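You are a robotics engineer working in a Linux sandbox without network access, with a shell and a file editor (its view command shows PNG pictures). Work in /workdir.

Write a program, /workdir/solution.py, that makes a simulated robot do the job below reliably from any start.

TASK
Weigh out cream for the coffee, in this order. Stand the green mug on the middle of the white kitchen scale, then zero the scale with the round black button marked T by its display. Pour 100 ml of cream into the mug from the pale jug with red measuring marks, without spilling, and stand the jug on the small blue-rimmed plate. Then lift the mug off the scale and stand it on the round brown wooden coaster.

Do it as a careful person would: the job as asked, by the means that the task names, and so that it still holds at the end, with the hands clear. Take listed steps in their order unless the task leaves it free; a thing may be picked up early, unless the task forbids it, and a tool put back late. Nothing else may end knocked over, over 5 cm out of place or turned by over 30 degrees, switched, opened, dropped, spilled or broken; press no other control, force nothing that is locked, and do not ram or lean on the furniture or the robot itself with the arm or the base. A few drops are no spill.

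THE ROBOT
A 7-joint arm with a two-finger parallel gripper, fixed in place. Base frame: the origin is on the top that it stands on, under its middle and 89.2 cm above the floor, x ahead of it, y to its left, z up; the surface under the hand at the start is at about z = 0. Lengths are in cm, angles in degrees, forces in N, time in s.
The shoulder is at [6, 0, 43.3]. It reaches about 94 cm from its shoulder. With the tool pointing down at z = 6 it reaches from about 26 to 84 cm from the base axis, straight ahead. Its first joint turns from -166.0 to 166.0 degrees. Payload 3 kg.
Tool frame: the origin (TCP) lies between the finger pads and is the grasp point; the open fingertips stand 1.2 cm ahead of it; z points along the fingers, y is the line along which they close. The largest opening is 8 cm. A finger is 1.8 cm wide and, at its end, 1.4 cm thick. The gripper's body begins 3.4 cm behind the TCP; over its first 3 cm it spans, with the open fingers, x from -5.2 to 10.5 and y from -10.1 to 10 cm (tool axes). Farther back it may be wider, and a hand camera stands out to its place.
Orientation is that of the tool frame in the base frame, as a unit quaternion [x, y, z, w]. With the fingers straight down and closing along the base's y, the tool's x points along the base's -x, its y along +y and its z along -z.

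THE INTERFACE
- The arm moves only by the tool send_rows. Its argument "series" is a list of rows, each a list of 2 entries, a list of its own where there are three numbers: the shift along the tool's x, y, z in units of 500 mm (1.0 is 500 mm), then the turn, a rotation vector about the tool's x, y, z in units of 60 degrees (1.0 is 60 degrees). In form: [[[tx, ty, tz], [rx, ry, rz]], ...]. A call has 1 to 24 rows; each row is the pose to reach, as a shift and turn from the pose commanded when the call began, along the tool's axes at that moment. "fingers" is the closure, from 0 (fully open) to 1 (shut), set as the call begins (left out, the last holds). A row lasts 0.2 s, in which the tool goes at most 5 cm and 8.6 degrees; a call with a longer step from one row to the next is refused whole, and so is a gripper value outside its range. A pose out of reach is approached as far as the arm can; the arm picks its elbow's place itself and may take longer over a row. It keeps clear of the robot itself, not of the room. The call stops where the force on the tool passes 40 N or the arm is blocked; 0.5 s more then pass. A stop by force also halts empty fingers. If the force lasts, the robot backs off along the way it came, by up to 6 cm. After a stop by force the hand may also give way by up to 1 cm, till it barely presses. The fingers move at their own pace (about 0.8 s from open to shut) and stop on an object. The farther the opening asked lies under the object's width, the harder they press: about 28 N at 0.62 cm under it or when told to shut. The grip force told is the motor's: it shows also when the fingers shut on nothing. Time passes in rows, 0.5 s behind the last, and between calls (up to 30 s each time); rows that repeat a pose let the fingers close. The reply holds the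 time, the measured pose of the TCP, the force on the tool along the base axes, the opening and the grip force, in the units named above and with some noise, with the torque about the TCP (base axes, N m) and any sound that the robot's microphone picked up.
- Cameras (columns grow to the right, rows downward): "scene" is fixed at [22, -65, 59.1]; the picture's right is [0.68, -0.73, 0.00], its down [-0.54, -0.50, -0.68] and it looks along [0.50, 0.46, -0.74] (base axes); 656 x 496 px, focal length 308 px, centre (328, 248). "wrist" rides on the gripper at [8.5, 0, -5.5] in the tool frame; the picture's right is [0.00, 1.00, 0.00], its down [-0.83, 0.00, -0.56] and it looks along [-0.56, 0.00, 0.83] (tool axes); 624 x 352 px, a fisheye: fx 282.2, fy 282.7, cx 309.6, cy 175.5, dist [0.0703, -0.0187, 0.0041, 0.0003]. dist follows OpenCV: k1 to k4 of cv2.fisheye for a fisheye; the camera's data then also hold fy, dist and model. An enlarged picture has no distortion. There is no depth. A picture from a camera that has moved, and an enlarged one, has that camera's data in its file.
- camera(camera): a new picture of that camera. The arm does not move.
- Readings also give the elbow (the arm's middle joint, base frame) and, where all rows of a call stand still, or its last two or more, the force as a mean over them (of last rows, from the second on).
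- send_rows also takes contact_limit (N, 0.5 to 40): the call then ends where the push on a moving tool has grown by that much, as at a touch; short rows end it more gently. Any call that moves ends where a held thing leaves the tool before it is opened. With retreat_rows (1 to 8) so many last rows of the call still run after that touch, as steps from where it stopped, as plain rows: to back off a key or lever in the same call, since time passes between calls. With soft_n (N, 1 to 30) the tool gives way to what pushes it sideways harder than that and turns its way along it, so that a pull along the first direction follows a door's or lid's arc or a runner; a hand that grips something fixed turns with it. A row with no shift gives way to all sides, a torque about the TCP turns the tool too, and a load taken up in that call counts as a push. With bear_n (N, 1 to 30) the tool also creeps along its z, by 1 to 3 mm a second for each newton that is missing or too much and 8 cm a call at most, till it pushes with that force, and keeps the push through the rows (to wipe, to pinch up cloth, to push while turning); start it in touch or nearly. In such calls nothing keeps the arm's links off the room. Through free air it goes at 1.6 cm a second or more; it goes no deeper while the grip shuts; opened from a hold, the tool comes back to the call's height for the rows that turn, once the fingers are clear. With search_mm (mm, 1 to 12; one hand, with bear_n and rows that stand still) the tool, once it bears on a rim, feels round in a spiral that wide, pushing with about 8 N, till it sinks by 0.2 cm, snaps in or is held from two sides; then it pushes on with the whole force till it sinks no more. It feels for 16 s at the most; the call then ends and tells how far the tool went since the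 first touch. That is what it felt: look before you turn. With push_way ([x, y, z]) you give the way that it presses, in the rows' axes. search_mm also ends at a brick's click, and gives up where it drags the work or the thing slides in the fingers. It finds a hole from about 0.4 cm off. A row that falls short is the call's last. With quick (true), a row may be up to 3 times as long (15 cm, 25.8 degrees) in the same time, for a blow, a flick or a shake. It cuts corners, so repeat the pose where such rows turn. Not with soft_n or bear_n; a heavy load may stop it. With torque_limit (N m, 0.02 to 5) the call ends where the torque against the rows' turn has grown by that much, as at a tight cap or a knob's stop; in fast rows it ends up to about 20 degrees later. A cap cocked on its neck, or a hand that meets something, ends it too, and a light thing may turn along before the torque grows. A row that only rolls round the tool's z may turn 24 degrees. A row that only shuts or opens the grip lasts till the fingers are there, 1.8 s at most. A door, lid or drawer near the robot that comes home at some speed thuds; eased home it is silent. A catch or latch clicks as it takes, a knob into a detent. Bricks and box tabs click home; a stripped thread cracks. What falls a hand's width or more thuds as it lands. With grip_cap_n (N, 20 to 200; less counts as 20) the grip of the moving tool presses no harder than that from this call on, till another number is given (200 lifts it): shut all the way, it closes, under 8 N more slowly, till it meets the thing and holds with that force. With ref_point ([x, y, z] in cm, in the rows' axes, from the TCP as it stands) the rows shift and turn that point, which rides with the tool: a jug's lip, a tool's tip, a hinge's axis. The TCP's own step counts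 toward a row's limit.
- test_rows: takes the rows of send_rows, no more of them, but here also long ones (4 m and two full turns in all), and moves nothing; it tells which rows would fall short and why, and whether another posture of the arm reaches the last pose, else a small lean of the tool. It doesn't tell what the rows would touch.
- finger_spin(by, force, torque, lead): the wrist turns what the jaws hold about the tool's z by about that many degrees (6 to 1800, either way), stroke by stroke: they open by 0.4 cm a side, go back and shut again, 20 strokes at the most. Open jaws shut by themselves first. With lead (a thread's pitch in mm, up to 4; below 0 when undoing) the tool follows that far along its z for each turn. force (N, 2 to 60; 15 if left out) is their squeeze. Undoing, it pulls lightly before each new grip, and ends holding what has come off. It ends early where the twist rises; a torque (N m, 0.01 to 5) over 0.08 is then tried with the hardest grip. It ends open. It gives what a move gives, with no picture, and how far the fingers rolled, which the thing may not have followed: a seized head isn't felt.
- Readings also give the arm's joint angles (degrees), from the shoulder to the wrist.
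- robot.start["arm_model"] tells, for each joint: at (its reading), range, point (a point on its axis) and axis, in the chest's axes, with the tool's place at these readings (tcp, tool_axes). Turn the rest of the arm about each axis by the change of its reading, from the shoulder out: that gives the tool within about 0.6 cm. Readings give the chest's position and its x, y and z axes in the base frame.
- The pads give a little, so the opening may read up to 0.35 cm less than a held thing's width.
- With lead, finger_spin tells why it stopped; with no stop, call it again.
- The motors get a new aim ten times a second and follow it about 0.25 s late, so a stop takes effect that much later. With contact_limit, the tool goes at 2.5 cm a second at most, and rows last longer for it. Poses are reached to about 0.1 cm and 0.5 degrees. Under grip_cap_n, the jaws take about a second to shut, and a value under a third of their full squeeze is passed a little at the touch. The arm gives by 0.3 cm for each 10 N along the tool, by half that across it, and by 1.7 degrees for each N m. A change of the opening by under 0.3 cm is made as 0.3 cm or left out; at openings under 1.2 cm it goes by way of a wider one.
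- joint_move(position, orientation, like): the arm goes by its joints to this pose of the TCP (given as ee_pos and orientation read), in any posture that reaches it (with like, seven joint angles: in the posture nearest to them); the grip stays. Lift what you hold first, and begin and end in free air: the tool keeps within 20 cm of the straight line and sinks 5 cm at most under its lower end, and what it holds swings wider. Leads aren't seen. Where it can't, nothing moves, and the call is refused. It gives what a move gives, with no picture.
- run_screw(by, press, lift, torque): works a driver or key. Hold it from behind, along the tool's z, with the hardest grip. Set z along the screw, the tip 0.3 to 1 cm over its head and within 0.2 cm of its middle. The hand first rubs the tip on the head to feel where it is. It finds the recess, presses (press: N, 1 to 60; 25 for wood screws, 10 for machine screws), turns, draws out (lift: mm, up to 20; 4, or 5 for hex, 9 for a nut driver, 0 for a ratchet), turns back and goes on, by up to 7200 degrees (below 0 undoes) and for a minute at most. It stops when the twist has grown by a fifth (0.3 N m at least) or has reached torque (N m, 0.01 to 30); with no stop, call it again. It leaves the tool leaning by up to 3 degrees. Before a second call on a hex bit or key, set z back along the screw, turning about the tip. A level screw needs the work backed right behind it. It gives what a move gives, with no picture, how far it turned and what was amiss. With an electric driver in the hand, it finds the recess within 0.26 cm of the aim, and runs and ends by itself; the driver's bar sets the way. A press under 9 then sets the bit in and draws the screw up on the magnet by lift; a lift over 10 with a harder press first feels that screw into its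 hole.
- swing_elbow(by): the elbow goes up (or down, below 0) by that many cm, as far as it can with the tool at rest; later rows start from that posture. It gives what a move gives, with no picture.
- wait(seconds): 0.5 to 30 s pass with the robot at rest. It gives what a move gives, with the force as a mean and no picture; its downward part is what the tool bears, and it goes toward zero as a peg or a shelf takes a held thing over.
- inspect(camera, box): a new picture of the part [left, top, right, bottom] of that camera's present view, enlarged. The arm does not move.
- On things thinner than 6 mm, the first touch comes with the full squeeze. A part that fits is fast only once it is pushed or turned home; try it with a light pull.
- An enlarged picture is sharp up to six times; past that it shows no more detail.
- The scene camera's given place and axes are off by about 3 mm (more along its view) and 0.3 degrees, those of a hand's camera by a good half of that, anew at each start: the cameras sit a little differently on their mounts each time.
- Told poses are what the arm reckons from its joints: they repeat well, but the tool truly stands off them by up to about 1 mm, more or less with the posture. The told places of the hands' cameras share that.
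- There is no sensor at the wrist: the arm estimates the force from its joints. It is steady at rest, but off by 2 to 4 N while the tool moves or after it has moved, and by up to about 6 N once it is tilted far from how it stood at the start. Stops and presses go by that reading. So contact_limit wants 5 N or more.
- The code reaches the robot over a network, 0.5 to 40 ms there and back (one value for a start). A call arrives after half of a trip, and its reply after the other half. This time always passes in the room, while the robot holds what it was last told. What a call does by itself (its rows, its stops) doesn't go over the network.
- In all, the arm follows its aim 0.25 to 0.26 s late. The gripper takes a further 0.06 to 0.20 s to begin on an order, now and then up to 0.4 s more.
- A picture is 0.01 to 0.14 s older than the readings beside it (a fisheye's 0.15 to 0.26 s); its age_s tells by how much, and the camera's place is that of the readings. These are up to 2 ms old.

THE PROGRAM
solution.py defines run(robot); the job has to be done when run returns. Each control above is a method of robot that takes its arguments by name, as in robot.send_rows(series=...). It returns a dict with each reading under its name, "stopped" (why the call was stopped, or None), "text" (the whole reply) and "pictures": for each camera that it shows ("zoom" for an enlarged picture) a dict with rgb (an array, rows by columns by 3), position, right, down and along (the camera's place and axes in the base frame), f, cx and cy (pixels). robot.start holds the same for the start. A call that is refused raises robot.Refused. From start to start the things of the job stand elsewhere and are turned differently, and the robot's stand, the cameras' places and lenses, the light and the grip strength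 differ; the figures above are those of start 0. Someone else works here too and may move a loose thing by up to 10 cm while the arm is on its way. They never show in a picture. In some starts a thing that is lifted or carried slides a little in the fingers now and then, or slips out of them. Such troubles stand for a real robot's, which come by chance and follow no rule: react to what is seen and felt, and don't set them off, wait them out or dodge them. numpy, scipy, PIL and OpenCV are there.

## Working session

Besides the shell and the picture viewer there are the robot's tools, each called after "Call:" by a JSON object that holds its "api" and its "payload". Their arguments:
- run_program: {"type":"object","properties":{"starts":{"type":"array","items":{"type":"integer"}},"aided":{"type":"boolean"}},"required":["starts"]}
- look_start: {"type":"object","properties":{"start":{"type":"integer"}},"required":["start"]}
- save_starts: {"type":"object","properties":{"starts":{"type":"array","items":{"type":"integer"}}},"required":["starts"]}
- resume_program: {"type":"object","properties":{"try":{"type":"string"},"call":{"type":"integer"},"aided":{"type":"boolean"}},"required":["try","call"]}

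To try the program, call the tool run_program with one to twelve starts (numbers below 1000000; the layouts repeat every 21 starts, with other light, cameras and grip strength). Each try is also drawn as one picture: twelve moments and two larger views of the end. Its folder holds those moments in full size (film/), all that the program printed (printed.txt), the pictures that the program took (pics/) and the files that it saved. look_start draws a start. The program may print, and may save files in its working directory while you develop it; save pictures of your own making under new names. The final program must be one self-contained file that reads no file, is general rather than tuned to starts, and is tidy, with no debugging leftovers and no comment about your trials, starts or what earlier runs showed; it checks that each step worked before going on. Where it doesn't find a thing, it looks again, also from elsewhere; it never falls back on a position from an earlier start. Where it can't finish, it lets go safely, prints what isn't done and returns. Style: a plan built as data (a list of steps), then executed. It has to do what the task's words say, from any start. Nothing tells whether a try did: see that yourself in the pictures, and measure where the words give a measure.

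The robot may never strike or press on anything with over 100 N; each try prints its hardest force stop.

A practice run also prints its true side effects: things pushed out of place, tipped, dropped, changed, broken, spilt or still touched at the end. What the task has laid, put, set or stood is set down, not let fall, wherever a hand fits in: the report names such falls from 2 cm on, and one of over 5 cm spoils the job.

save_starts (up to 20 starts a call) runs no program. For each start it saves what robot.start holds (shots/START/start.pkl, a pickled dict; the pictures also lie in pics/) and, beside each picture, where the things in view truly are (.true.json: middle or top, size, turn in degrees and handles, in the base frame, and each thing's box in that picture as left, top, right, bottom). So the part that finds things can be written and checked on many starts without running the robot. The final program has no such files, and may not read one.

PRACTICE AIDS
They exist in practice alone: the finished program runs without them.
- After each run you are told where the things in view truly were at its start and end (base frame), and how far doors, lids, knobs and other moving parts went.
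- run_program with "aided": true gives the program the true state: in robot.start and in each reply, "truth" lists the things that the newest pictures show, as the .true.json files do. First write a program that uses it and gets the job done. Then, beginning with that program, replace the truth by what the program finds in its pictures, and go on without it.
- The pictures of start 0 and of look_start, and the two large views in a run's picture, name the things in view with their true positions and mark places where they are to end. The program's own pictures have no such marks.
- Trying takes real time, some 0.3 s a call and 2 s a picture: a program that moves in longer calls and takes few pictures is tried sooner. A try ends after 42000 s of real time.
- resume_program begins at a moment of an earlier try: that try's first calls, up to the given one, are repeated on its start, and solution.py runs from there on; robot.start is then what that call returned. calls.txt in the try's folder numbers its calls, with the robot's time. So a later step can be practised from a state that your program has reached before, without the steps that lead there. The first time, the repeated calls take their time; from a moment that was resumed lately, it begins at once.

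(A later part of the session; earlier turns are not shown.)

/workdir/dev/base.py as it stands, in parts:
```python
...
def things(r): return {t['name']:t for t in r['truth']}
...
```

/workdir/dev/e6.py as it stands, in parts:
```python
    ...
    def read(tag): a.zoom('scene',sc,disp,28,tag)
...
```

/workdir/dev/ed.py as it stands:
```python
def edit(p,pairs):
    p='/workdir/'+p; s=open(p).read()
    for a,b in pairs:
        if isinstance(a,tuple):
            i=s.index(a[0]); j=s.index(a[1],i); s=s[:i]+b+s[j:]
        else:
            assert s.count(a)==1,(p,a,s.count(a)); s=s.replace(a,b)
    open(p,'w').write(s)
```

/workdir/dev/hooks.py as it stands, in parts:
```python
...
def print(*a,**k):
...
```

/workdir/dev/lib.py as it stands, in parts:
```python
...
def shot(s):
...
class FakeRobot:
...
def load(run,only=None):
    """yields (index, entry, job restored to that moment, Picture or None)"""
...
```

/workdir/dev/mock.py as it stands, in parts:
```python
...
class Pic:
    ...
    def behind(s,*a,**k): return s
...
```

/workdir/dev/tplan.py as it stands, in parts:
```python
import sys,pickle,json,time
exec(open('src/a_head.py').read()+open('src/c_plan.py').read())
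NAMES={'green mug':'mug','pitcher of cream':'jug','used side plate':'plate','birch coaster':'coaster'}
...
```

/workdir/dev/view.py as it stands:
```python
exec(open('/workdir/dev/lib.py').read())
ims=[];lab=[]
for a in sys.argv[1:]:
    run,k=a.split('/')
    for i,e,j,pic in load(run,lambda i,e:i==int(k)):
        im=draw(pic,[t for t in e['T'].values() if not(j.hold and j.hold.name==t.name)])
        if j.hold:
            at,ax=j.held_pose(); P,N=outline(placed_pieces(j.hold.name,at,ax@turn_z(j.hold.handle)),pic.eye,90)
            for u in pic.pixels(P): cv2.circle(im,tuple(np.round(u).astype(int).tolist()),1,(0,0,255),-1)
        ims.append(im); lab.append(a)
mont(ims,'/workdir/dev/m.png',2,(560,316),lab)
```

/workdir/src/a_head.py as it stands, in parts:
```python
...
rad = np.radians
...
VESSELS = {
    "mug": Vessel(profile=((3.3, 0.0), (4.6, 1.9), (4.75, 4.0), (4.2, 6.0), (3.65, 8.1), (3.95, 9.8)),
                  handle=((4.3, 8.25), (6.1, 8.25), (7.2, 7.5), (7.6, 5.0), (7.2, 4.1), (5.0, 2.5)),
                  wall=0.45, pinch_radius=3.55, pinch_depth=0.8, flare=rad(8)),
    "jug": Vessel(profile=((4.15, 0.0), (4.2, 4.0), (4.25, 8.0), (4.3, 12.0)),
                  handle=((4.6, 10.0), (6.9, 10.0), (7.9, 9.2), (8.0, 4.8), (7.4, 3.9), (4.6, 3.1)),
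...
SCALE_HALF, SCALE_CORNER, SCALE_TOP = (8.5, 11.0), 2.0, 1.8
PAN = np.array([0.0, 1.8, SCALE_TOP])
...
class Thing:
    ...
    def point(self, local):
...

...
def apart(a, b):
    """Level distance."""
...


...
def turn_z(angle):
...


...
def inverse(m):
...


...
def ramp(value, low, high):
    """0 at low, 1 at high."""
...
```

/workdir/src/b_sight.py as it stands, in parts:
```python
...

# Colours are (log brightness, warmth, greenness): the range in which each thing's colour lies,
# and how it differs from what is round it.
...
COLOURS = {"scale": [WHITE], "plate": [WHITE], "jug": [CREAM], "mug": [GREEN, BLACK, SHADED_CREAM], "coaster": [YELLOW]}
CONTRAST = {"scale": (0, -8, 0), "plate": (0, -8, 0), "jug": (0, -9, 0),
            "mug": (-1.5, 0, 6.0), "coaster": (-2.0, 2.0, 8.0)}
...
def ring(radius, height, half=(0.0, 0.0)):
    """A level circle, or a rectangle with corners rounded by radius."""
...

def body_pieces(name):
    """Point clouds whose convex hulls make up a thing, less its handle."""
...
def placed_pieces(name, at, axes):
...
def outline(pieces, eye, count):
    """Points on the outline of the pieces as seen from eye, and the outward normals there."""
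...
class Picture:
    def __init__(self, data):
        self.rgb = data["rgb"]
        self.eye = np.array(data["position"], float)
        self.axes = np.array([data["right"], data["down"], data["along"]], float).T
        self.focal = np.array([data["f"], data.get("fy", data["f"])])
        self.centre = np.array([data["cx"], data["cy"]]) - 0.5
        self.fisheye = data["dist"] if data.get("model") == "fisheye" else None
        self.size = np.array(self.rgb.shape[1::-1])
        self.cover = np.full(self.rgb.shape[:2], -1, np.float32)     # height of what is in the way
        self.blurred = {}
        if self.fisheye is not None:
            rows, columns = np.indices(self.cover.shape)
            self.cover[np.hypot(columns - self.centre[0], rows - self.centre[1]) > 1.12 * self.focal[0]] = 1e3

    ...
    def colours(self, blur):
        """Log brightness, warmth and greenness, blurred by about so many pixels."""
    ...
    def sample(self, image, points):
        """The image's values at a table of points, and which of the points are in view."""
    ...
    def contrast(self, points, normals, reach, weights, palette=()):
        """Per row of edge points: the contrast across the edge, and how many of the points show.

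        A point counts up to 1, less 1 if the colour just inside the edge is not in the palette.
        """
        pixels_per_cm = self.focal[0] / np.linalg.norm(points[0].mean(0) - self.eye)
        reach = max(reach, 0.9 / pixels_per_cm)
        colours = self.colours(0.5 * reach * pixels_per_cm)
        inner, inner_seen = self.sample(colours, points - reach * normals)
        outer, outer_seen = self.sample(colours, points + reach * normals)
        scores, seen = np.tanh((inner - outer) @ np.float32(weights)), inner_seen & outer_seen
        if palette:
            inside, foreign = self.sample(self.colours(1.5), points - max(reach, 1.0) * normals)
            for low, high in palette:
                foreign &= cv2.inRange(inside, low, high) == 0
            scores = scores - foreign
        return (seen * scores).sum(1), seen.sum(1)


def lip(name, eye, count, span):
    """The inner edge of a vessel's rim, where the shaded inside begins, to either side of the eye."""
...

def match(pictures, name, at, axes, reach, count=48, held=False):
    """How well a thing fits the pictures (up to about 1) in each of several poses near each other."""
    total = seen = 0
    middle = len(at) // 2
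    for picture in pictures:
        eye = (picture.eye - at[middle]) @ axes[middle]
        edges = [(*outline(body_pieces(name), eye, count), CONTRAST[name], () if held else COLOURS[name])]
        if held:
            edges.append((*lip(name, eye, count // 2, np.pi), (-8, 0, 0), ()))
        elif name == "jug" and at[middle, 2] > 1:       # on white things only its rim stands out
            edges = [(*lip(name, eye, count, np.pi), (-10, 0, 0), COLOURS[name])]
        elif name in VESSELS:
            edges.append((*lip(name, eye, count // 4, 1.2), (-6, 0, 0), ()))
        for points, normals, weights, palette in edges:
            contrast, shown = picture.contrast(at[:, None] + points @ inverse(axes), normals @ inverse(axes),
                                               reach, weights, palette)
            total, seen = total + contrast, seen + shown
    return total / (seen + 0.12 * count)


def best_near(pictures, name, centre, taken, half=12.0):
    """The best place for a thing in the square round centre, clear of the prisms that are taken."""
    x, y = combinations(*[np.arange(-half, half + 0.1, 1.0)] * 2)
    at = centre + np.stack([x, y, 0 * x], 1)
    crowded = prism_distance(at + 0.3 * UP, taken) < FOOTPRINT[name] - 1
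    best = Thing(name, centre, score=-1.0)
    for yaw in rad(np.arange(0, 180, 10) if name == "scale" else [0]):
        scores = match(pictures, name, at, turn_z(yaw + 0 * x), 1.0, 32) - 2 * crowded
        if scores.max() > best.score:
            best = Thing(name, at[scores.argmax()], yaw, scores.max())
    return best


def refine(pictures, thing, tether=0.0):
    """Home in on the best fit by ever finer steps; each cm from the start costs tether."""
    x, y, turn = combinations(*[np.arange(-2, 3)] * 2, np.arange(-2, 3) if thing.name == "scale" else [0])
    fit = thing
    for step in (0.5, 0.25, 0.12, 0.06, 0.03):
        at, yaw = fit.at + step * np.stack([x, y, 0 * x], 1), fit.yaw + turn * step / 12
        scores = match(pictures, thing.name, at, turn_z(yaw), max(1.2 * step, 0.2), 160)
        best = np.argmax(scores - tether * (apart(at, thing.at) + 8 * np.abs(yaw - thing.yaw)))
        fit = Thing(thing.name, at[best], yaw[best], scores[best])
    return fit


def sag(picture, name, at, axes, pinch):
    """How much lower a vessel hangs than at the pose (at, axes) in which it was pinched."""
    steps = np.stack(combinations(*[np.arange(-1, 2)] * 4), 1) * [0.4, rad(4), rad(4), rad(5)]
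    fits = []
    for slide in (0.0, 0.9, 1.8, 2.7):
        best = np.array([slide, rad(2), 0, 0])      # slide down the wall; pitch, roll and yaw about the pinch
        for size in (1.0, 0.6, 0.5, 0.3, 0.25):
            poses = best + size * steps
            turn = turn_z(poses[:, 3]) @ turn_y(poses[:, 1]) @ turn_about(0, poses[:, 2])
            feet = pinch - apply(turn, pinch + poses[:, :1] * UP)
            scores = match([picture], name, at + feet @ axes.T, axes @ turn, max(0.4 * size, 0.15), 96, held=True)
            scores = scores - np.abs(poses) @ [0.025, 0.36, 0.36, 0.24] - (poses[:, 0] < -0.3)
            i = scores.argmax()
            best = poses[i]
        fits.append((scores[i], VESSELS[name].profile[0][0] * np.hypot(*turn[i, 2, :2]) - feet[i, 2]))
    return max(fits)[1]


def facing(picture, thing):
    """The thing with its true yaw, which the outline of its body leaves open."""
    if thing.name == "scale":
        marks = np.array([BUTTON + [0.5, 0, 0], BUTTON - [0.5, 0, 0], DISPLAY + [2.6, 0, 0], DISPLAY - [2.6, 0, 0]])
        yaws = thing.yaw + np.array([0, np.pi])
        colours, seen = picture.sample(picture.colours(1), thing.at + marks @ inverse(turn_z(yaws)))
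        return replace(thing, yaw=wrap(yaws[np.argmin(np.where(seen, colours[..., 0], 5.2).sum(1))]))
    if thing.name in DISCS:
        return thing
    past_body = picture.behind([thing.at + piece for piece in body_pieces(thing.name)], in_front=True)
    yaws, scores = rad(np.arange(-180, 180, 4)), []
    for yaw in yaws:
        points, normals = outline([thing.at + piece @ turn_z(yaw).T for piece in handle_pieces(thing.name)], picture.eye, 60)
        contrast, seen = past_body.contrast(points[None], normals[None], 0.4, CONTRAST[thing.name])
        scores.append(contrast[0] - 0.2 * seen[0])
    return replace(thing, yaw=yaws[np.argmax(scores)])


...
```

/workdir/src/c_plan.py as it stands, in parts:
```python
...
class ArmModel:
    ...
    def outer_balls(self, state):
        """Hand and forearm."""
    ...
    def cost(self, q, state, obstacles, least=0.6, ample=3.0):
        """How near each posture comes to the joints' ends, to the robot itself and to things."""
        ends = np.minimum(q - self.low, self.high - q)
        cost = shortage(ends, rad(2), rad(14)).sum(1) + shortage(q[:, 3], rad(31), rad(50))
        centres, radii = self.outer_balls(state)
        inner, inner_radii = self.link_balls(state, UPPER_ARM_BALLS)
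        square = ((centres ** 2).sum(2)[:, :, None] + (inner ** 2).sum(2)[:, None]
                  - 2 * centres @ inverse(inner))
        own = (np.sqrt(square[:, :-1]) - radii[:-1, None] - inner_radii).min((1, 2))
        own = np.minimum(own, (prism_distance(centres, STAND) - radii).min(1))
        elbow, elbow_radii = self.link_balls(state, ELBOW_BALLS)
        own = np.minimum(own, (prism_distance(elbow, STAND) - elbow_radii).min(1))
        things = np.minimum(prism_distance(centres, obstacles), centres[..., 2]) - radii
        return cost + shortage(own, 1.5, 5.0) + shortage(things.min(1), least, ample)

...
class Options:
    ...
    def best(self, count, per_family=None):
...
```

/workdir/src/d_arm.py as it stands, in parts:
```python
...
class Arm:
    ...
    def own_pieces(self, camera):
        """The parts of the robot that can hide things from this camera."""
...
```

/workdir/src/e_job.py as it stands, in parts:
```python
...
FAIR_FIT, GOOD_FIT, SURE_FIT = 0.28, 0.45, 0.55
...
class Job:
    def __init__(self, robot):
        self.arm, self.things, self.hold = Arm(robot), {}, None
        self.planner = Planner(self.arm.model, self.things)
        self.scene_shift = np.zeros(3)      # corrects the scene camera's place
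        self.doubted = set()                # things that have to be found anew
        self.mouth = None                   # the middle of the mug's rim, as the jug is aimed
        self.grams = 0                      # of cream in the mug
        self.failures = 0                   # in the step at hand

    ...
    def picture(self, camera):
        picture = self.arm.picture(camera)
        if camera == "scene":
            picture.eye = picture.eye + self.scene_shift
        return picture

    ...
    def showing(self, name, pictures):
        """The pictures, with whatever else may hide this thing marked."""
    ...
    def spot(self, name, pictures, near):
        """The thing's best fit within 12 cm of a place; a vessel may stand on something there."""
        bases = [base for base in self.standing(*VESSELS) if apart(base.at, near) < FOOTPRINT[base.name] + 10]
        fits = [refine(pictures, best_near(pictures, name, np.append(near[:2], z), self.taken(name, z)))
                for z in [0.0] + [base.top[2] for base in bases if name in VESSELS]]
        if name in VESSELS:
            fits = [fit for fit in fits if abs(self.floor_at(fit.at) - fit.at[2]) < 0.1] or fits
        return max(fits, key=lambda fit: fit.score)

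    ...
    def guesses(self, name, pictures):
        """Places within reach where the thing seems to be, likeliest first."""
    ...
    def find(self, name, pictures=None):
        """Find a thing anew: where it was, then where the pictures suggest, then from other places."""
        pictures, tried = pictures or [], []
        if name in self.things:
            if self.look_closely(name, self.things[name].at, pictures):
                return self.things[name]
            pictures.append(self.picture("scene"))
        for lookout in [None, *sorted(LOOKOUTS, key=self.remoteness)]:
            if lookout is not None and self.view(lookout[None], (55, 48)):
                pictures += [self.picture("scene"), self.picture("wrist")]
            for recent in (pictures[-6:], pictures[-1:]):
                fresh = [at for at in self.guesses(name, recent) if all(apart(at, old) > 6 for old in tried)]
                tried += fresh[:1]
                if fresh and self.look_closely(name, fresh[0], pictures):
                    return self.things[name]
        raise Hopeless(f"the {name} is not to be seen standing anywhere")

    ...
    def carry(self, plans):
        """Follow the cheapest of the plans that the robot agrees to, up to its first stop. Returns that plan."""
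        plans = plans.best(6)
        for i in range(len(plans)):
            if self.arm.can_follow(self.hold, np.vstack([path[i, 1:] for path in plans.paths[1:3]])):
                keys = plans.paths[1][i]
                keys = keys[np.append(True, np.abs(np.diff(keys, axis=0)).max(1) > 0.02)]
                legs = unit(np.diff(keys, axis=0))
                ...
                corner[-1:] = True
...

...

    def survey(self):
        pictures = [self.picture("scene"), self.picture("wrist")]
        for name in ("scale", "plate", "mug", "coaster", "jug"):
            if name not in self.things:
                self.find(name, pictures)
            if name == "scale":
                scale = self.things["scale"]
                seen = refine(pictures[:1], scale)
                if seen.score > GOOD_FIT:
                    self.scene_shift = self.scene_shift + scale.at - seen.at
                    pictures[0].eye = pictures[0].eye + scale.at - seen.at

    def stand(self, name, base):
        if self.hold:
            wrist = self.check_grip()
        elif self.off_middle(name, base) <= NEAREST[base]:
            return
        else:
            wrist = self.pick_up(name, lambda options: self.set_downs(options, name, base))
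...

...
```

```bash
cd /workdir; export OPENBLAS_NUM_THREADS=1; cat > dev/t15.py <<'E'
exec(open('/workdir/dev/lib.py').read())
from collections import defaultdict
R=defaultdict(list)
def add(pic,T,cam,tag):
    for n,t in T.items():
        if t.at[2]>2.2 or (cam=='wrist' and np.linalg.norm(t.at-pic.eye)>60): continue
        p=pic.behind([q for m,o in T.items() if m!=n for q in placed_pieces(m,o.at,turn_z(o.yaw))])
        P,N=outline(body_pieces(n),(pic.eye-t.at)@turn_z(t.yaw),60); col,seen=p.sample(p.colours(1.5),t.point(P-N)[None])
        if seen.sum()>40:
            ok=np.zeros(seen.shape,bool)
            for lo,hi in COLOURS[n]: ok|=cv2.inRange(col,lo,hi)>0
            R[n,cam].append((*np.median(col[seen],0),ok[seen].mean(),tag))
runs=['%d:%s'%(r,d.split('start')[1]) for r in (14,17,18) for d in sorted(glob.glob('/workdir/runs/%03d_start*'%r))]
for run in runs:
    for i,e,j,pic in load(run,lambda i,e:e['call']=='camera' and not e['hold']): add(pic,e['T'],e['cam'],'%s/%d'%(run,i))
for s in range(40):
    if s%21==3: continue
    try: st,T=shot(s)
    except FileNotFoundError: continue
    a=Arm(FakeRobot(st))
    for cam in('scene','wrist'): add(Picture(st['pictures'][cam]).behind(a.own_pieces(cam)),T,cam,'shot%d'%s)
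for k,v in sorted(R.items()):
    a=np.array([x[:4] for x in v]); w=min(v,key=lambda x:x[3])
    print(k,len(v),'min',a.min(0).round(2),'max',a.max(0)[:3].round(2),'sd',a.std(0)[:3].round(2),'worst',w[4],np.round(w[:3],2))
E
python3 dev/t15.py
```

```text
('coaster', 'scene') 113 min [4.74 0.34 0.1  0.65] max [5.27 0.58 0.21] sd [0.11 0.05 0.03] worst 18:53/0 [4.95 0.39 0.1 ]
('coaster', 'wrist') 186 min [4.7  0.16 0.06 0.45] max [5.35 0.69 0.23] sd [0.13 0.11 0.04] worst 17:29/5 [5.33 0.17 0.06]
('jug', 'scene') 118 min [ 4.95 -0.02 -0.02  0.95] max [5.54 0.22 0.1 ] sd [0.1  0.05 0.03] worst 18:58/31 [4.98 0.22 0.08]
('jug', 'wrist') 275 min [ 4.71 -0.06  0.01  0.05] max [5.42 0.35 0.12] sd [0.15 0.07 0.03] worst 17:28/101 [4.96 0.35 0.03]
('mug', 'scene') 121 min [4.16 0.04 0.23 0.82] max [4.91 0.4  0.42] sd [0.13 0.07 0.04] worst 18:60/161 [4.91 0.18 0.23]
('mug', 'wrist') 442 min [ 4.02 -0.06  0.17  0.73] max [4.88 0.57 0.48] sd [0.17 0.09 0.04] worst 17:28/44 [4.25 0.57 0.24]
('plate', 'scene') 121 min [ 5.1  -0.04 -0.03  0.77] max [5.55 0.16 0.08] sd [0.08 0.04 0.02] worst 18:56/0 [5.24 0.11 0.02]
('plate', 'wrist') 179 min [ 5.14 -0.05 -0.02  0.62] max [5.57 0.28 0.1 ] sd [0.08 0.06 0.02] worst 17:25/126 [5.3  0.04 0.02]
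('scale', 'scene') 120 min [ 5.1  -0.08 -0.04  0.74] max [5.56 0.1  0.06] sd [0.09 0.04 0.02] worst 18:56/0 [ 5.26  0.06 -0.  ]
('scale', 'wrist') 294 min [ 5.04 -0.12 -0.03  0.72] max [5.54 0.22 0.07] sd [0.09 0.04 0.02] worst 17:31/94 [ 5.11 -0.02  0.05]
```

```bash
cd /workdir; export OPENBLAS_NUM_THREADS=1; cat >> dev/t15.py <<'E'
print()
rows=[]
for run in runs:
    g=lambda n:np.array([x[:3] for x in R[n,'wrist'] if x[4].startswith(run+'/')]).reshape(-1,3)
    s,jg,c=g('scale'),g('jug'),g('coaster')
    if len(jg) and len(c): rows.append((s[:,1].mean(),run,s[0].round(2),s.mean(0).round(2),s.std(0).round(2),jg.mean(0).round(2),jg.max(0).round(2),c.mean(0).round(2)))
rows.sort(key=lambda r:r[0])
for r in rows[:3]+rows[-4:]: print(*r[1:])
rows.sort(key=lambda r:r[3][2])
for r in rows[:2]+rows[-3:]: print(*r[1:])
E
python3 dev/t15.py | tail -13; python3 dev/view.py 17:28/101 17:29/5
```

```text
14:1 [ 5.32 -0.1   0.06] [ 5.34 -0.11  0.07] [0.03 0.   0.  ] [ 5.17 -0.03  0.1 ] [ 5.41 -0.02  0.12] [5.08 0.37 0.21]
14:5 [ 5.26 -0.1   0.02] [ 5.2  -0.1   0.02] [0.05 0.01 0.  ] [ 4.98 -0.02  0.06] [5.23 0.03 0.07] [4.84 0.38 0.15]
14:19 [ 5.26 -0.1   0.  ] [ 5.28 -0.1   0.  ] [0.07 0.   0.  ] [ 5.05 -0.02  0.04] [5.29 0.01 0.05] [5.04 0.41 0.15]
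14:20 [5.37 0.02 0.  ] [5.38 0.03 0.01] [0.03 0.01 0.  ] [5.2  0.1  0.04] [5.35 0.14 0.05] [5.15 0.49 0.14]
14:13 [5.36 0.05 0.01] [5.35 0.05 0.01] [0.03 0.   0.  ] [5.17 0.1  0.05] [5.34 0.15 0.07] [4.99 0.54 0.17]
18:49 [5.27 0.06 0.03] [5.22 0.06 0.03] [0.03 0.   0.  ] [4.98 0.15 0.07] [5.12 0.18 0.08] [4.89 0.56 0.17]
17:28 [ 5.35  0.22 -0.03] [ 5.35  0.22 -0.03] [0. 0. 0.] [4.94 0.35 0.02] [4.99 0.35 0.03] [5.08 0.67 0.1 ]
17:28 [ 5.35  0.22 -0.03] [ 5.35  0.22 -0.03] [0. 0. 0.] [4.94 0.35 0.02] [4.99 0.35 0.03] [5.08 0.67 0.1 ]
18:56 [ 5.14  0.01 -0.01] [ 5.16  0.01 -0.01] [0.05 0.01 0.  ] [4.9  0.11 0.03] [5.06 0.15 0.05] [4.83 0.51 0.12]
18:58 [5.38 0.01 0.04] [5.33 0.01 0.04] [0.05 0.   0.  ] [4.99 0.11 0.1 ] [5.25 0.12 0.11] [5.15 0.45 0.18]
18:54 [5.34 0.01 0.05] [5.31 0.01 0.05] [0.06 0.   0.  ] [5.09 0.08 0.09] [5.26 0.09 0.1 ] [4.94 0.5  0.18]
14:1 [ 5.32 -0.1   0.06] [ 5.34 -0.11  0.07] [0.03 0.   0.  ] [ 5.17 -0.03  0.1 ] [ 5.41 -0.02  0.12] [5.08 0.37 0.21]
```

View /workdir/dev/m.png

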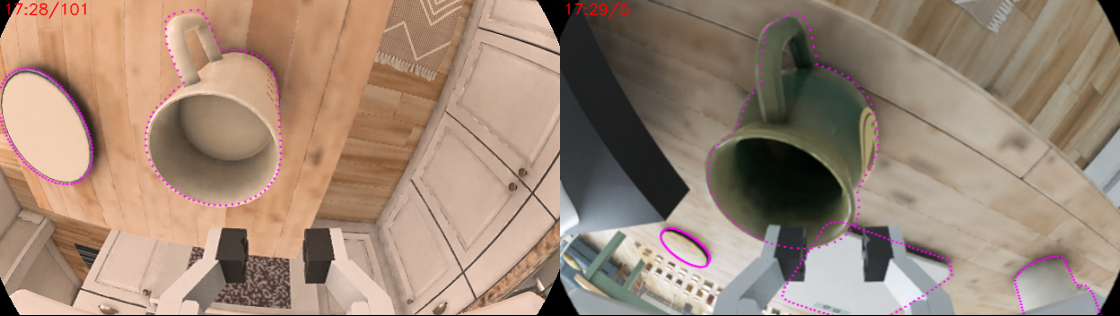

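```bash
cd /workdir; python3 - <<'E'
exec(open('dev/ed.py').read())
edit('src/b_sight.py',[
(('# Colours are (log','CONTRAST = '),'''# Colours are (log brightness, warmth, greenness): the ranges in which each thing's colour lies
# once the camera's cast is taken out, and how the thing differs from what is round it.
SCALE_COLOUR = np.array([5.3, 0.0, 0.02])
WHITE, WHITE_IN_ANY_LIGHT = ((4.8, -0.3, -0.08), (5.9, 0.25, 0.14)), ((4.7, -0.5, -0.15), (5.9, 0.42, 0.2))
CREAM, SHADED_CREAM = ((4.4, -0.25, -0.05), (5.9, 0.32, 0.17)), ((3.9, -0.15, 0.03), (5.0, 0.35, 0.2))
GREEN, BLACK = ((2.0, -0.5, 0.17), (5.4, 0.8, 1.5)), ((2.0, -0.5, -0.1), (3.9, 0.5, 1.5))
YELLOW = ((4.4, 0.15, 0.07), (5.6, 0.8, 0.33))
COLOURS = {"scale": [WHITE_IN_ANY_LIGHT], "plate": [WHITE], "jug": [CREAM],
           "mug": [GREEN, BLACK, SHADED_CREAM], "coaster": [YELLOW]}
'''),
('''        self.blurred = {}
''','''        self.cast = np.zeros(3, np.float32)
        self.blurred = {}
'''),
('cv2.inRange(inside, low, high)','cv2.inRange(inside - self.cast, low, high)'),
(('def match(','def best_near'),'''def outer_edges(name, eye, count):
    edges = [(*outline(body_pieces(name), eye, count), CONTRAST[name], COLOURS[name])]
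    return edges + ([(*lip(name, eye, count // 4, 1.2), (-6, 0, 0), ())] if name in VESSELS else [])


def rim_edges(name, eye, count):
    return [(*lip(name, eye, count, np.pi), (-10, 0, 0), COLOURS[name])]


def held_edges(name, eye, count):
    return [(*outline(body_pieces(name), eye, count), CONTRAST[name], ()), (*lip(name, eye, count // 2, np.pi), (-8, 0, 0), ())]


def match(pictures, name, at, axes, reach, count, edges):
    """How well these edges of a thing fit the pictures (up to about 1) in each of several poses near each other."""
    total = seen = 0
    middle = len(at) // 2
    for picture in pictures:
        for points, normals, weights, palette in edges(name, (picture.eye - at[middle]) @ axes[middle], count):
            contrast, shown = picture.contrast(at[:, None] + points @ inverse(axes), normals @ inverse(axes),
                                               reach, weights, palette)
            total, seen = total + contrast, seen + shown
    return total / (seen + 0.12 * count)


def match_standing(pictures, name, at, yaw, reach, count):
    """The pale jug's rim is the surer mark once the jug is roughly placed, and the only one on white things."""
    fit = functools.partial(match, pictures, name, at, turn_z(yaw), reach, count)
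    if name == "jug" and at[0, 2] > 1:
        return fit(rim_edges)
    if name == "jug" and reach < 1:
        return np.maximum(fit(outer_edges), 0.85 * fit(rim_edges))
    return fit(outer_edges)


'''),
('match(pictures, name, at, turn_z(yaw + 0 * x), 1.0, 32)','match_standing(pictures, name, at, yaw + 0 * x, 1.0, 32)'),
('match(pictures, thing.name, at, turn_z(yaw), max(1.2 * step, 0.2), 160)','match_standing(pictures, thing.name, at, yaw, max(1.2 * step, 0.2), 160)'),
('96, held=True)','96, held_edges)'),
('''def facing(picture, thing):''','''def colour_cast(pictures, scale):
    """How far the colours of these pictures are off, going by the white scale; none if it is hidden."""
    points = scale.point(ring(1.0, SCALE_TOP, (5.0, 4.0)) + PAN * [1, 1, 0])[None]
    samples = [picture.sample(picture.colours(1.5), points) for picture in pictures]
    colours = np.vstack([colours[seen] for colours, seen in samples])
    return np.median(colours, axis=0) - SCALE_COLOUR if len(colours) > 12 else np.zeros(3)


def facing(picture, thing):'''),
])
edit('src/c_plan.py',[
('''        centres, radii = self.outer_balls(state)
        inner, inner_radii''','''        cost += ramp(q[:, 5], rad(18), rad(0))          # with the wrist stretched out its two rolls run wild
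        centres, radii = self.outer_balls(state)
        inner, inner_radii'''),
])
edit('src/e_job.py',[
('''        self.doubted = set() ''','''        self.casts = {camera: np.zeros(3, np.float32) for camera in ("scene", "wrist")}
        self.doubted = set() '''),
('''        picture = self.arm.picture(camera)
''','''        picture = self.arm.picture(camera)
        picture.cast = self.casts[camera]
'''),
('''        if name in VESSELS:
            fits = [fit''','''        if name in self.things:
            fits.append(refine(pictures, self.things[name]))
        if name in VESSELS:
            fits = [fit'''),
('for recent in (pictures[-6:], pictures[-1:]):','for recent in (pictures[-8:], pictures[-1:]):'),
('plans = plans.best(6)\n','plans = plans.best(14)\n'),
(('    def survey(self):','    def stand('),'''    def survey(self):
        """Find the scale, set the cameras right by it, and find the rest."""
        pictures = [self.picture("scene"), self.picture("wrist")]
        scale = self.find("scale", pictures)
        self.casts["wrist"][:] = colour_cast(self.showing("scale", pictures[-1:]), scale)
        pictures.append(self.picture("scene"))
        scenes = [picture for picture in pictures if picture.fisheye is None]
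        self.casts["scene"][:] = colour_cast(self.showing("scale", scenes), scale)
        seen = refine(scenes, scale)
        if seen.score > GOOD_FIT:
            self.scene_shift = self.scene_shift + scale.at - seen.at
            for picture in scenes:
                picture.eye = picture.eye + scale.at - seen.at
        for name in ("plate", "mug", "coaster", "jug"):
            if name not in self.things:
                self.find(name, pictures)

'''),
])
E
grep -n "casts\[camera\]" src/e_job.py
```

```text
38:        picture.cast = self.casts[camera]
```

Call:
{"api": "save_starts", "payload": {"starts": [105,106,107,109,110,111,112,113,114,115,116,117,118,119,120,121,122,123,124,125]}}

```text
shots/105: start.pkl, pics/000_scene.true.json, pics/000_wrist.true.json
shots/106: start.pkl, pics/000_scene.true.json, pics/000_wrist.true.json
shots/107: start.pkl, pics/000_scene.true.json, pics/000_wrist.true.json
shots/109: start.pkl, pics/000_scene.true.json, pics/000_wrist.true.json
shots/110: start.pkl, pics/000_scene.true.json, pics/000_wrist.true.json
shots/111: start.pkl, pics/000_scene.true.json, pics/000_wrist.true.json
shots/112: start.pkl, pics/000_scene.true.json, pics/000_wrist.true.json
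shots/113: start.pkl, pics/000_scene.true.json, pics/000_wrist.true.json
shots/114: start.pkl, pics/000_scene.true.json, pics/000_wrist.true.json
shots/115: start.pkl, pics/000_scene.true.json, pics/000_wrist.true.json
shots/116: start.pkl, pics/000_scene.true.json, pics/000_wrist.true.json
shots/117: start.pkl, pics/000_scene.true.json, pics/000_wrist.true.json
shots/118: start.pkl, pics/000_scene.true.json, pics/000_wrist.true.json
shots/119: start.pkl, pics/000_scene.true.json, pics/000_wrist.true.json
shots/120: start.pkl, pics/000_scene.true.json, pics/000_wrist.true.json
shots/121: start.pkl, pics/000_scene.true.json, pics/000_wrist.true.json
shots/122: start.pkl, pics/000_scene.true.json, pics/000_wrist.true.json
shots/123: start.pkl, pics/000_scene.true.json, pics/000_wrist.true.json
shots/124: start.pkl, pics/000_scene.true.json, pics/000_wrist.true.json
shots/125: start.pkl, pics/000_scene.true.json, pics/000_wrist.true.json
```

Call:
{"api": "save_starts", "payload": {"starts": [126,127,128,130,131,132,133,134,135,136,137,138,139,140,141,142,143,144,145,146]}}

```text
shots/126: start.pkl, pics/000_scene.true.json, pics/000_wrist.true.json
shots/127: start.pkl, pics/000_scene.true.json, pics/000_wrist.true.json
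shots/128: start.pkl, pics/000_scene.true.json, pics/000_wrist.true.json
shots/130: start.pkl, pics/000_scene.true.json, pics/000_wrist.true.json
shots/131: start.pkl, pics/000_scene.true.json, pics/000_wrist.true.json
shots/132: start.pkl, pics/000_scene.true.json, pics/000_wrist.true.json
shots/133: start.pkl, pics/000_scene.true.json, pics/000_wrist.true.json
shots/134: start.pkl, pics/000_scene.true.json, pics/000_wrist.true.json
shots/135: start.pkl, pics/000_scene.true.json, pics/000_wrist.true.json
shots/136: start.pkl, pics/000_scene.true.json, pics/000_wrist.true.json
shots/137: start.pkl, pics/000_scene.true.json, pics/000_wrist.true.json
shots/138: start.pkl, pics/000_scene.true.json, pics/000_wrist.true.json
shots/139: start.pkl, pics/000_scene.true.json, pics/000_wrist.true.json
shots/140: start.pkl, pics/000_scene.true.json, pics/000_wrist.true.json
shots/141: start.pkl, pics/000_scene.true.json, pics/000_wrist.true.json
shots/142: start.pkl, pics/000_scene.true.json, pics/000_wrist.true.json
shots/143: start.pkl, pics/000_scene.true.json, pics/000_wrist.true.json
shots/144: start.pkl, pics/000_scene.true.json, pics/000_wrist.true.json
shots/145: start.pkl, pics/000_scene.true.json, pics/000_wrist.true.json
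shots/146: start.pkl, pics/000_scene.true.json, pics/000_wrist.true.json
```

```bash
cd /workdir; export OPENBLAS_NUM_THREADS=1; cat > dev/t16.py <<'E'
exec(open('/workdir/dev/lib.py').read())
# first pictures only: rank of the true place among the guesses, and the casts
S=sorted(int(d) for d in os.listdir('/workdir/shots') if int(d)>=100)[int(sys.argv[1])::2]
for s in S:
    st,T=shot(s); j=Job(FakeRobot(st)); P=[]
    for cam in('scene','wrist'):
        p=Picture(st['pictures'][cam]).behind(j.arm.own_pieces(cam)); p.cast=j.casts[cam]; P.append(p)
    out=[]
    for n in ('scale','plate','mug','coaster','jug'):
        if n not in T: out.append(n[:2]+':unseen'); continue
        G=j.guesses(n,P); r=[k for k,f in enumerate(G) if apart(f,T[n].at)<8]; out.append('%s:%s/%d'%(n[:2],r[0] if r else 'X',len(G))); j.things[n]=T[n]
        if n=='scale':
            for cam,p in zip(('scene','wrist'),P): j.casts[cam][:]=colour_cast([p],T[n])
    print(s,s%21,*out,j.casts['scene'].round(2),j.casts['wrist'].round(2),flush=True)
E
(python3 dev/t16.py 0 > /tmp/b0.txt 2>&1) & python3 dev/t16.py 1 > /tmp/b1.txt 2>&1; wait; cat /tmp/b0.txt /tmp/b1.txt | sort -n | sed -E 's/ +/ /g'
```

```text
105 0 sc:0/5 pl:0/1 mu:0/1 co:0/2 ju:0/1 [ 0.03 -0.04 0.02] [ 0.17 0.01 -0.01]
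106 1 sc:0/17 pl:0/1 mu:0/2 co:0/2 ju:0/1 [ 0.08 -0.08 0.02] [ 0.03 -0.04 0.01]
107 2 sc:0/12 pl:0/2 mu:0/1 co:0/1 ju:X/0 [ 0.06 -0.07 0.02] [ 0.11 -0. -0.01]
109 4 sc:0/12 pl:0/1 mu:0/1 co:0/1 ju:0/3 [ 0. -0.02 -0.02] [ 0.05 -0.11 0.02]
110 5 sc:0/12 pl:0/1 mu:0/1 co:0/2 ju:0/1 [-0.01 -0.01 -0.02] [ 0.15 -0.06 -0. ]
111 6 sc:0/16 pl:0/1 mu:0/1 co:0/2 ju:0/4 [-0.02 0.01 -0. ] [0. 0. 0.]
112 7 sc:0/10 pl:0/2 mu:0/1 co:0/2 ju:0/1 [ 0.08 -0.03 -0.01] [ 0.1 -0. -0. ]
113 8 sc:0/22 pl:0/1 mu:0/1 co:0/1 ju:0/2 [ 0.09 -0.09 -0. ] [ 0.08 -0.01 -0.02]
114 9 sc:0/6 pl:0/1 mu:0/1 co:0/1 ju:X/0 [ 0.07 -0.01 0.02] [ 0.05 -0.03 -0.01]
115 10 sc:0/6 pl:0/1 mu:0/1 co:0/1 ju:0/1 [ 0.07 -0.03 -0.01] [-0.03 -0.04 -0.01]
116 11 sc:0/17 pl:0/1 mu:0/1 co:0/1 ju:0/2 [0.05 0.03 0. ] [ 0.03 0.02 -0.01]
117 12 sc:0/18 pl:0/1 mu:0/1 co:0/1 ju:0/2 [ 0.09 0.01 -0.03] [ 0.01 -0.02 -0.02]
118 13 sc:0/8 pl:0/1 mu:0/1 co:0/1 ju:0/1 [0.1 0.01 0.01] [ 0.07 0.08 -0.01]
119 14 sc:0/11 pl:X/0 mu:0/1 co:0/3 ju:0/1 [ 0.02 -0.02 -0.03] [-0.05 -0.04 -0.01]
120 15 sc:0/15 pl:0/1 mu:0/1 co:0/2 ju:0/1 [0.09 0.03 0.01] [ 0.05 0.02 -0.01]
121 16 sc:0/9 pl:0/1 mu:0/1 co:0/2 ju:0/1 [-0.04 -0.03 0. ] [ 0.08 -0.07 0. ]
122 17 sc:0/8 pl:0/2 mu:0/1 co:0/1 ju:0/2 [-0.01 -0.03 -0.01] [ 0.09 -0.02 -0. ]
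123 18 sc:0/18 pl:0/1 mu:0/1 co:0/1 ju:0/1 [ 0.09 -0.08 -0.01] [ 0.06 0.02 -0.02]
124 19 sc:0/11 pl:0/1 mu:0/2 co:0/2 ju:0/1 [-0.02 0.04 0.01] [ 0.05 -0.01 0.03]
125 20 sc:0/8 pl:0/1 mu:0/1 co:0/2 ju:X/0 [ 0.03 -0.1 0.02] [ 0.08 0.07 -0.03]
126 0 sc:0/7 pl:0/1 mu:0/1 co:0/1 ju:0/1 [-0.02 0.01 -0.02] [ 0.08 0.01 -0.04]
127 1 sc:0/9 pl:0/1 mu:0/2 co:0/2 ju:0/2 [ 0.02 -0.04 -0. ] [-0.25 -0.04 0. ]
128 2 sc:0/9 pl:0/2 mu:0/1 co:0/1 ju:X/1 [ 0.03 -0.01 -0.02] [ 0.07 0.02 -0.03]
130 4 sc:0/8 pl:0/1 mu:0/1 co:0/1 ju:0/1 [-0.01 -0.03 0.01] [0. 0. 0.]
131 5 sc:0/7 pl:0/1 mu:0/1 co:0/2 ju:0/2 [ 0.12 0.03 -0.02] [ 0.01 -0.06 -0. ]
132 6 sc:0/19 pl:0/1 mu:0/1 co:0/1 ju:0/1 [ 0.09 -0.02 -0.01] [0. 0. 0.]
133 7 sc:0/7 pl:0/2 mu:0/1 co:0/1 ju:0/1 [-0.13 -0.01 -0.01] [-0.05 0.01 -0. ]
134 8 sc:0/20 pl:0/1 mu:0/1 co:0/1 ju:0/1 [ 0.05 -0.01 -0.01] [ 0.18 0. -0.01]
135 9 sc:0/7 pl:0/1 mu:0/1 co:0/1 ju:X/1 [ 0.12 -0.04 -0. ] [ 0.08 -0.01 -0.03]
136 10 sc:0/12 pl:0/1 mu:0/1 co:0/2 ju:0/1 [-0.01 -0.04 -0. ] [ 0.07 -0.06 0. ]
137 11 sc:0/11 pl:0/1 mu:0/1 co:0/1 ju:0/2 [ 0.11 -0.09 -0. ] [ 0.05 -0. 0.01]
138 12 sc:0/8 pl:0/1 mu:0/1 co:0/1 ju:0/1 [ 0.07 0.02 -0.01] [-0.02 -0.01 -0. ]
139 13 sc:0/16 pl:0/1 mu:0/1 co:0/1 ju:0/1 [-0.03 -0.04 -0.02] [-0.08 -0.03 -0.02]
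140 14 sc:0/8 pl:X/0 mu:0/1 co:0/2 ju:0/1 [-0.02 0.03 0.01] [0.1 0.03 0.01]
141 15 sc:0/24 pl:0/1 mu:0/1 co:0/2 ju:0/2 [-0.12 -0.03 0.03] [ 0.03 -0.04 -0. ]
142 16 sc:0/12 pl:0/1 mu:0/1 co:0/3 ju:0/3 [ 0.08 -0.06 0.02] [ 0. -0.06 0.01]
143 17 sc:0/9 pl:0/2 mu:0/1 co:0/1 ju:0/3 [ 0.11 0. -0.02] [ 0.1 -0.03 -0.02]
144 18 sc:0/21 pl:0/1 mu:0/1 co:0/1 ju:0/1 [ 0.03 0.03 -0. ] [-0.06 0.01 0.02]
145 19 sc:0/12 pl:0/1 mu:0/1 co:0/2 ju:0/1 [ 0. -0. 0.01] [-0.01 -0.04 0.01]
146 20 sc:0/17 pl:0/1 mu:0/1 co:0/2 ju:0/1 [ 0.03 0.02 -0.02] [ 0.04 0.02 -0.02]
```

```bash
cd /workdir; ls; ls dev src; wc -l src/*.py; cat dev/build.sh; cat src/a_head.py
```

```text
dev
pics
runs
shots
solution.py
src
start0
dev:
base.py
bench.py
build.sh
crop.py
crutch.py
ctl.py
e1.py
e2.py
e3.py
e4.py
e5.py
e6.py
ed.py
exp1.py
exp2.py
fitnull.py
flow.py
glyphs.py
hooks.py
inhand.pkl
lib.py
m.png
m2.png
meas.py
mock.py
mont.py
ov.py
ov0.png
ov1.png
ov2.png
ov3.png
p
show.py
showlog.py
src_v1
st.py
t1.py
t10.py
t11.py
t12.py
t13.py
t14.py
t15.py
t16.py
t2.py
t3.py
t4.py
t5.py
t6.py
t7.py
t8.py
t9.py
tdet.py
tplan.py
view.py

src:
a_head.py
b_sight.py
c_plan.py
d_arm.py
e_job.py
  159 src/a_head.py
  314 src/b_sight.py
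  488 src/c_plan.py
  148 src/d_arm.py
  500 src/e_job.py
 1609 total
#!/bin/sh
# build.sh [dev]: joins the parts into solution.py
cd /workdir
python3 - "$@" <<'P'
import sys,glob
s='\n\n\n'.join(open(f).read().strip('\n') for f in sorted(glob.glob('src/*.py')))+'\n'
for f in sys.argv[1:]: s+=open('dev/%s.py'%f).read()
compile(s,'solution.py','exec'); open('solution.py','w').write(s); print(s.count('\n'),'lines')
P
"""Weigh 100 ml of cream into the green mug.

Mug and jug are both wider than the jaws and swing when pinched by their handles, so they
are held by the wall, just under the rim. Things are found by fitting their outlines to the
pictures; every arm motion is simulated before it is sent; the pour is steered by the scale's
display. Lengths are in cm and angles in radians unless a name or comment says otherwise.
"""
import contextlib
import copy
import functools
from dataclasses import dataclass, replace

import cv2
import numpy as np
from scipy.spatial.transform import Rotation

rad = np.radians
UP = np.array([0.0, 0.0, 1.0])

TARGET_GRAMS = 100          # cream weighs 1 g per ml
TOLERANCE_GRAMS = 5


class Trouble(Exception):
    """A step did not work out; it may be tried again."""


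class NoWay(Trouble):
    """The arm cannot get there; nothing has moved."""


class Hopeless(Trouble):
    """Going on could only do harm."""


# ---------------------------------------------------------------------------------------------
# Shapes of the things
# ---------------------------------------------------------------------------------------------

@dataclass(frozen=True)
class Vessel:
    profile: tuple          # (radius, height) of the outside, from foot to rim
    handle: tuple           # (radius, height) along the handle's centre line
    wall: float
    pinch_radius: float     # where the middle of the wall lies between the pads
    pinch_depth: float      # how far under the rim the TCP goes
    flare: float            # the wall's outward slope there

    @property
    def rim(self):
        return self.profile[-1][0]

    @property
    def height(self):
        return self.profile[-1][1]

    @property
    def girth(self):
        return max(r for r, _ in self.profile)


VESSELS = {
    "mug": Vessel(profile=((3.3, 0.0), (4.6, 1.9), (4.75, 4.0), (4.2, 6.0), (3.65, 8.1), (3.95, 9.8)),
                  handle=((4.3, 8.25), (6.1, 8.25), (7.2, 7.5), (7.6, 5.0), (7.2, 4.1), (5.0, 2.5)),
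                  wall=0.45, pinch_radius=3.55, pinch_depth=0.8, flare=rad(8)),
    "jug": Vessel(profile=((4.15, 0.0), (4.2, 4.0), (4.25, 8.0), (4.3, 12.0)),
                  handle=((4.6, 10.0), (6.9, 10.0), (7.9, 9.2), (8.0, 4.8), (7.4, 3.9), (4.6, 3.1)),
                  wall=0.2, pinch_radius=4.15, pinch_depth=1.8, flare=0.0),
}
HANDLE_RADIUS = 0.57
DISCS = {"plate": ((6.0, 0.0), (8.8, 1.6), (8.8, 2.0)), "coaster": ((4.6, 0.0), (4.6, 0.8))}     # profiles
FOOTPRINT = {"scale": 8.5, "plate": 8.8, "mug": 4.7, "jug": 4.3, "coaster": 4.6}
# The scale's frame: x runs along the display's text, y from the display to the pan.
SCALE_HALF, SCALE_CORNER, SCALE_TOP = (8.5, 11.0), 2.0, 1.8
PAN = np.array([0.0, 1.8, SCALE_TOP])
BUTTON, BUTTON_RADIUS = np.array([5.5, -8.6, 2.1]), 0.9
DISPLAY, DISPLAY_HALF = np.array([0.0, -8.6, SCALE_TOP]), (3.0, 1.2)


@dataclass
class Thing:
    """Where a thing stands: the middle of its foot, and the way its handle or x axis points."""
    name: str
    at: np.ndarray
    yaw: float = 0.0
    score: float = 0.0

    def point(self, local):
        return self.at + np.asarray(local) @ turn_z(self.yaw).T

    @property
    def top(self):
        """The place on it where a vessel is to stand."""
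        if self.name == "scale":
            return self.point(PAN)
        return self.at + DISCS[self.name][-1][1] * UP


# ---------------------------------------------------------------------------------------------
# Geometry
# ---------------------------------------------------------------------------------------------

def unit(v):
    return v / np.maximum(np.linalg.norm(v, axis=-1, keepdims=True), 1e-9)


def heading(angle):
    return np.stack([np.cos(angle), np.sin(angle), np.zeros_like(angle, dtype=float)], -1)


def bearing(v):
    return np.arctan2(v[..., 1], v[..., 0])


def wrap(angle):
    return (angle + np.pi) % (2 * np.pi) - np.pi


def apart(a, b):
    """Level distance."""
    return np.linalg.norm((a - b)[..., :2], axis=-1)


def turn_about(axis, angle):
    angle = np.asarray(angle, float)
    i, j = (axis + 1) % 3, (axis + 2) % 3
    m = np.zeros(angle.shape + (3, 3))
    m[..., axis, axis] = 1
    m[..., i, i] = m[..., j, j] = np.cos(angle)
    m[..., j, i] = np.sin(angle)
    m[..., i, j] = -m[..., j, i]
    return m


def turn_y(angle):
    return turn_about(1, angle)


def turn_z(angle):
    return turn_about(2, angle)


def apply(m, v):
    return (m @ v[..., None])[..., 0]


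def inverse(m):
    return np.swapaxes(m, -1, -2)


def combinations(*axes):
    return [a.ravel() for a in np.meshgrid(*axes, indexing="ij")]


def ramp(value, low, high):
    """0 at low, 1 at high."""
    return np.clip((value - low) / (high - low), 0, 1)
```

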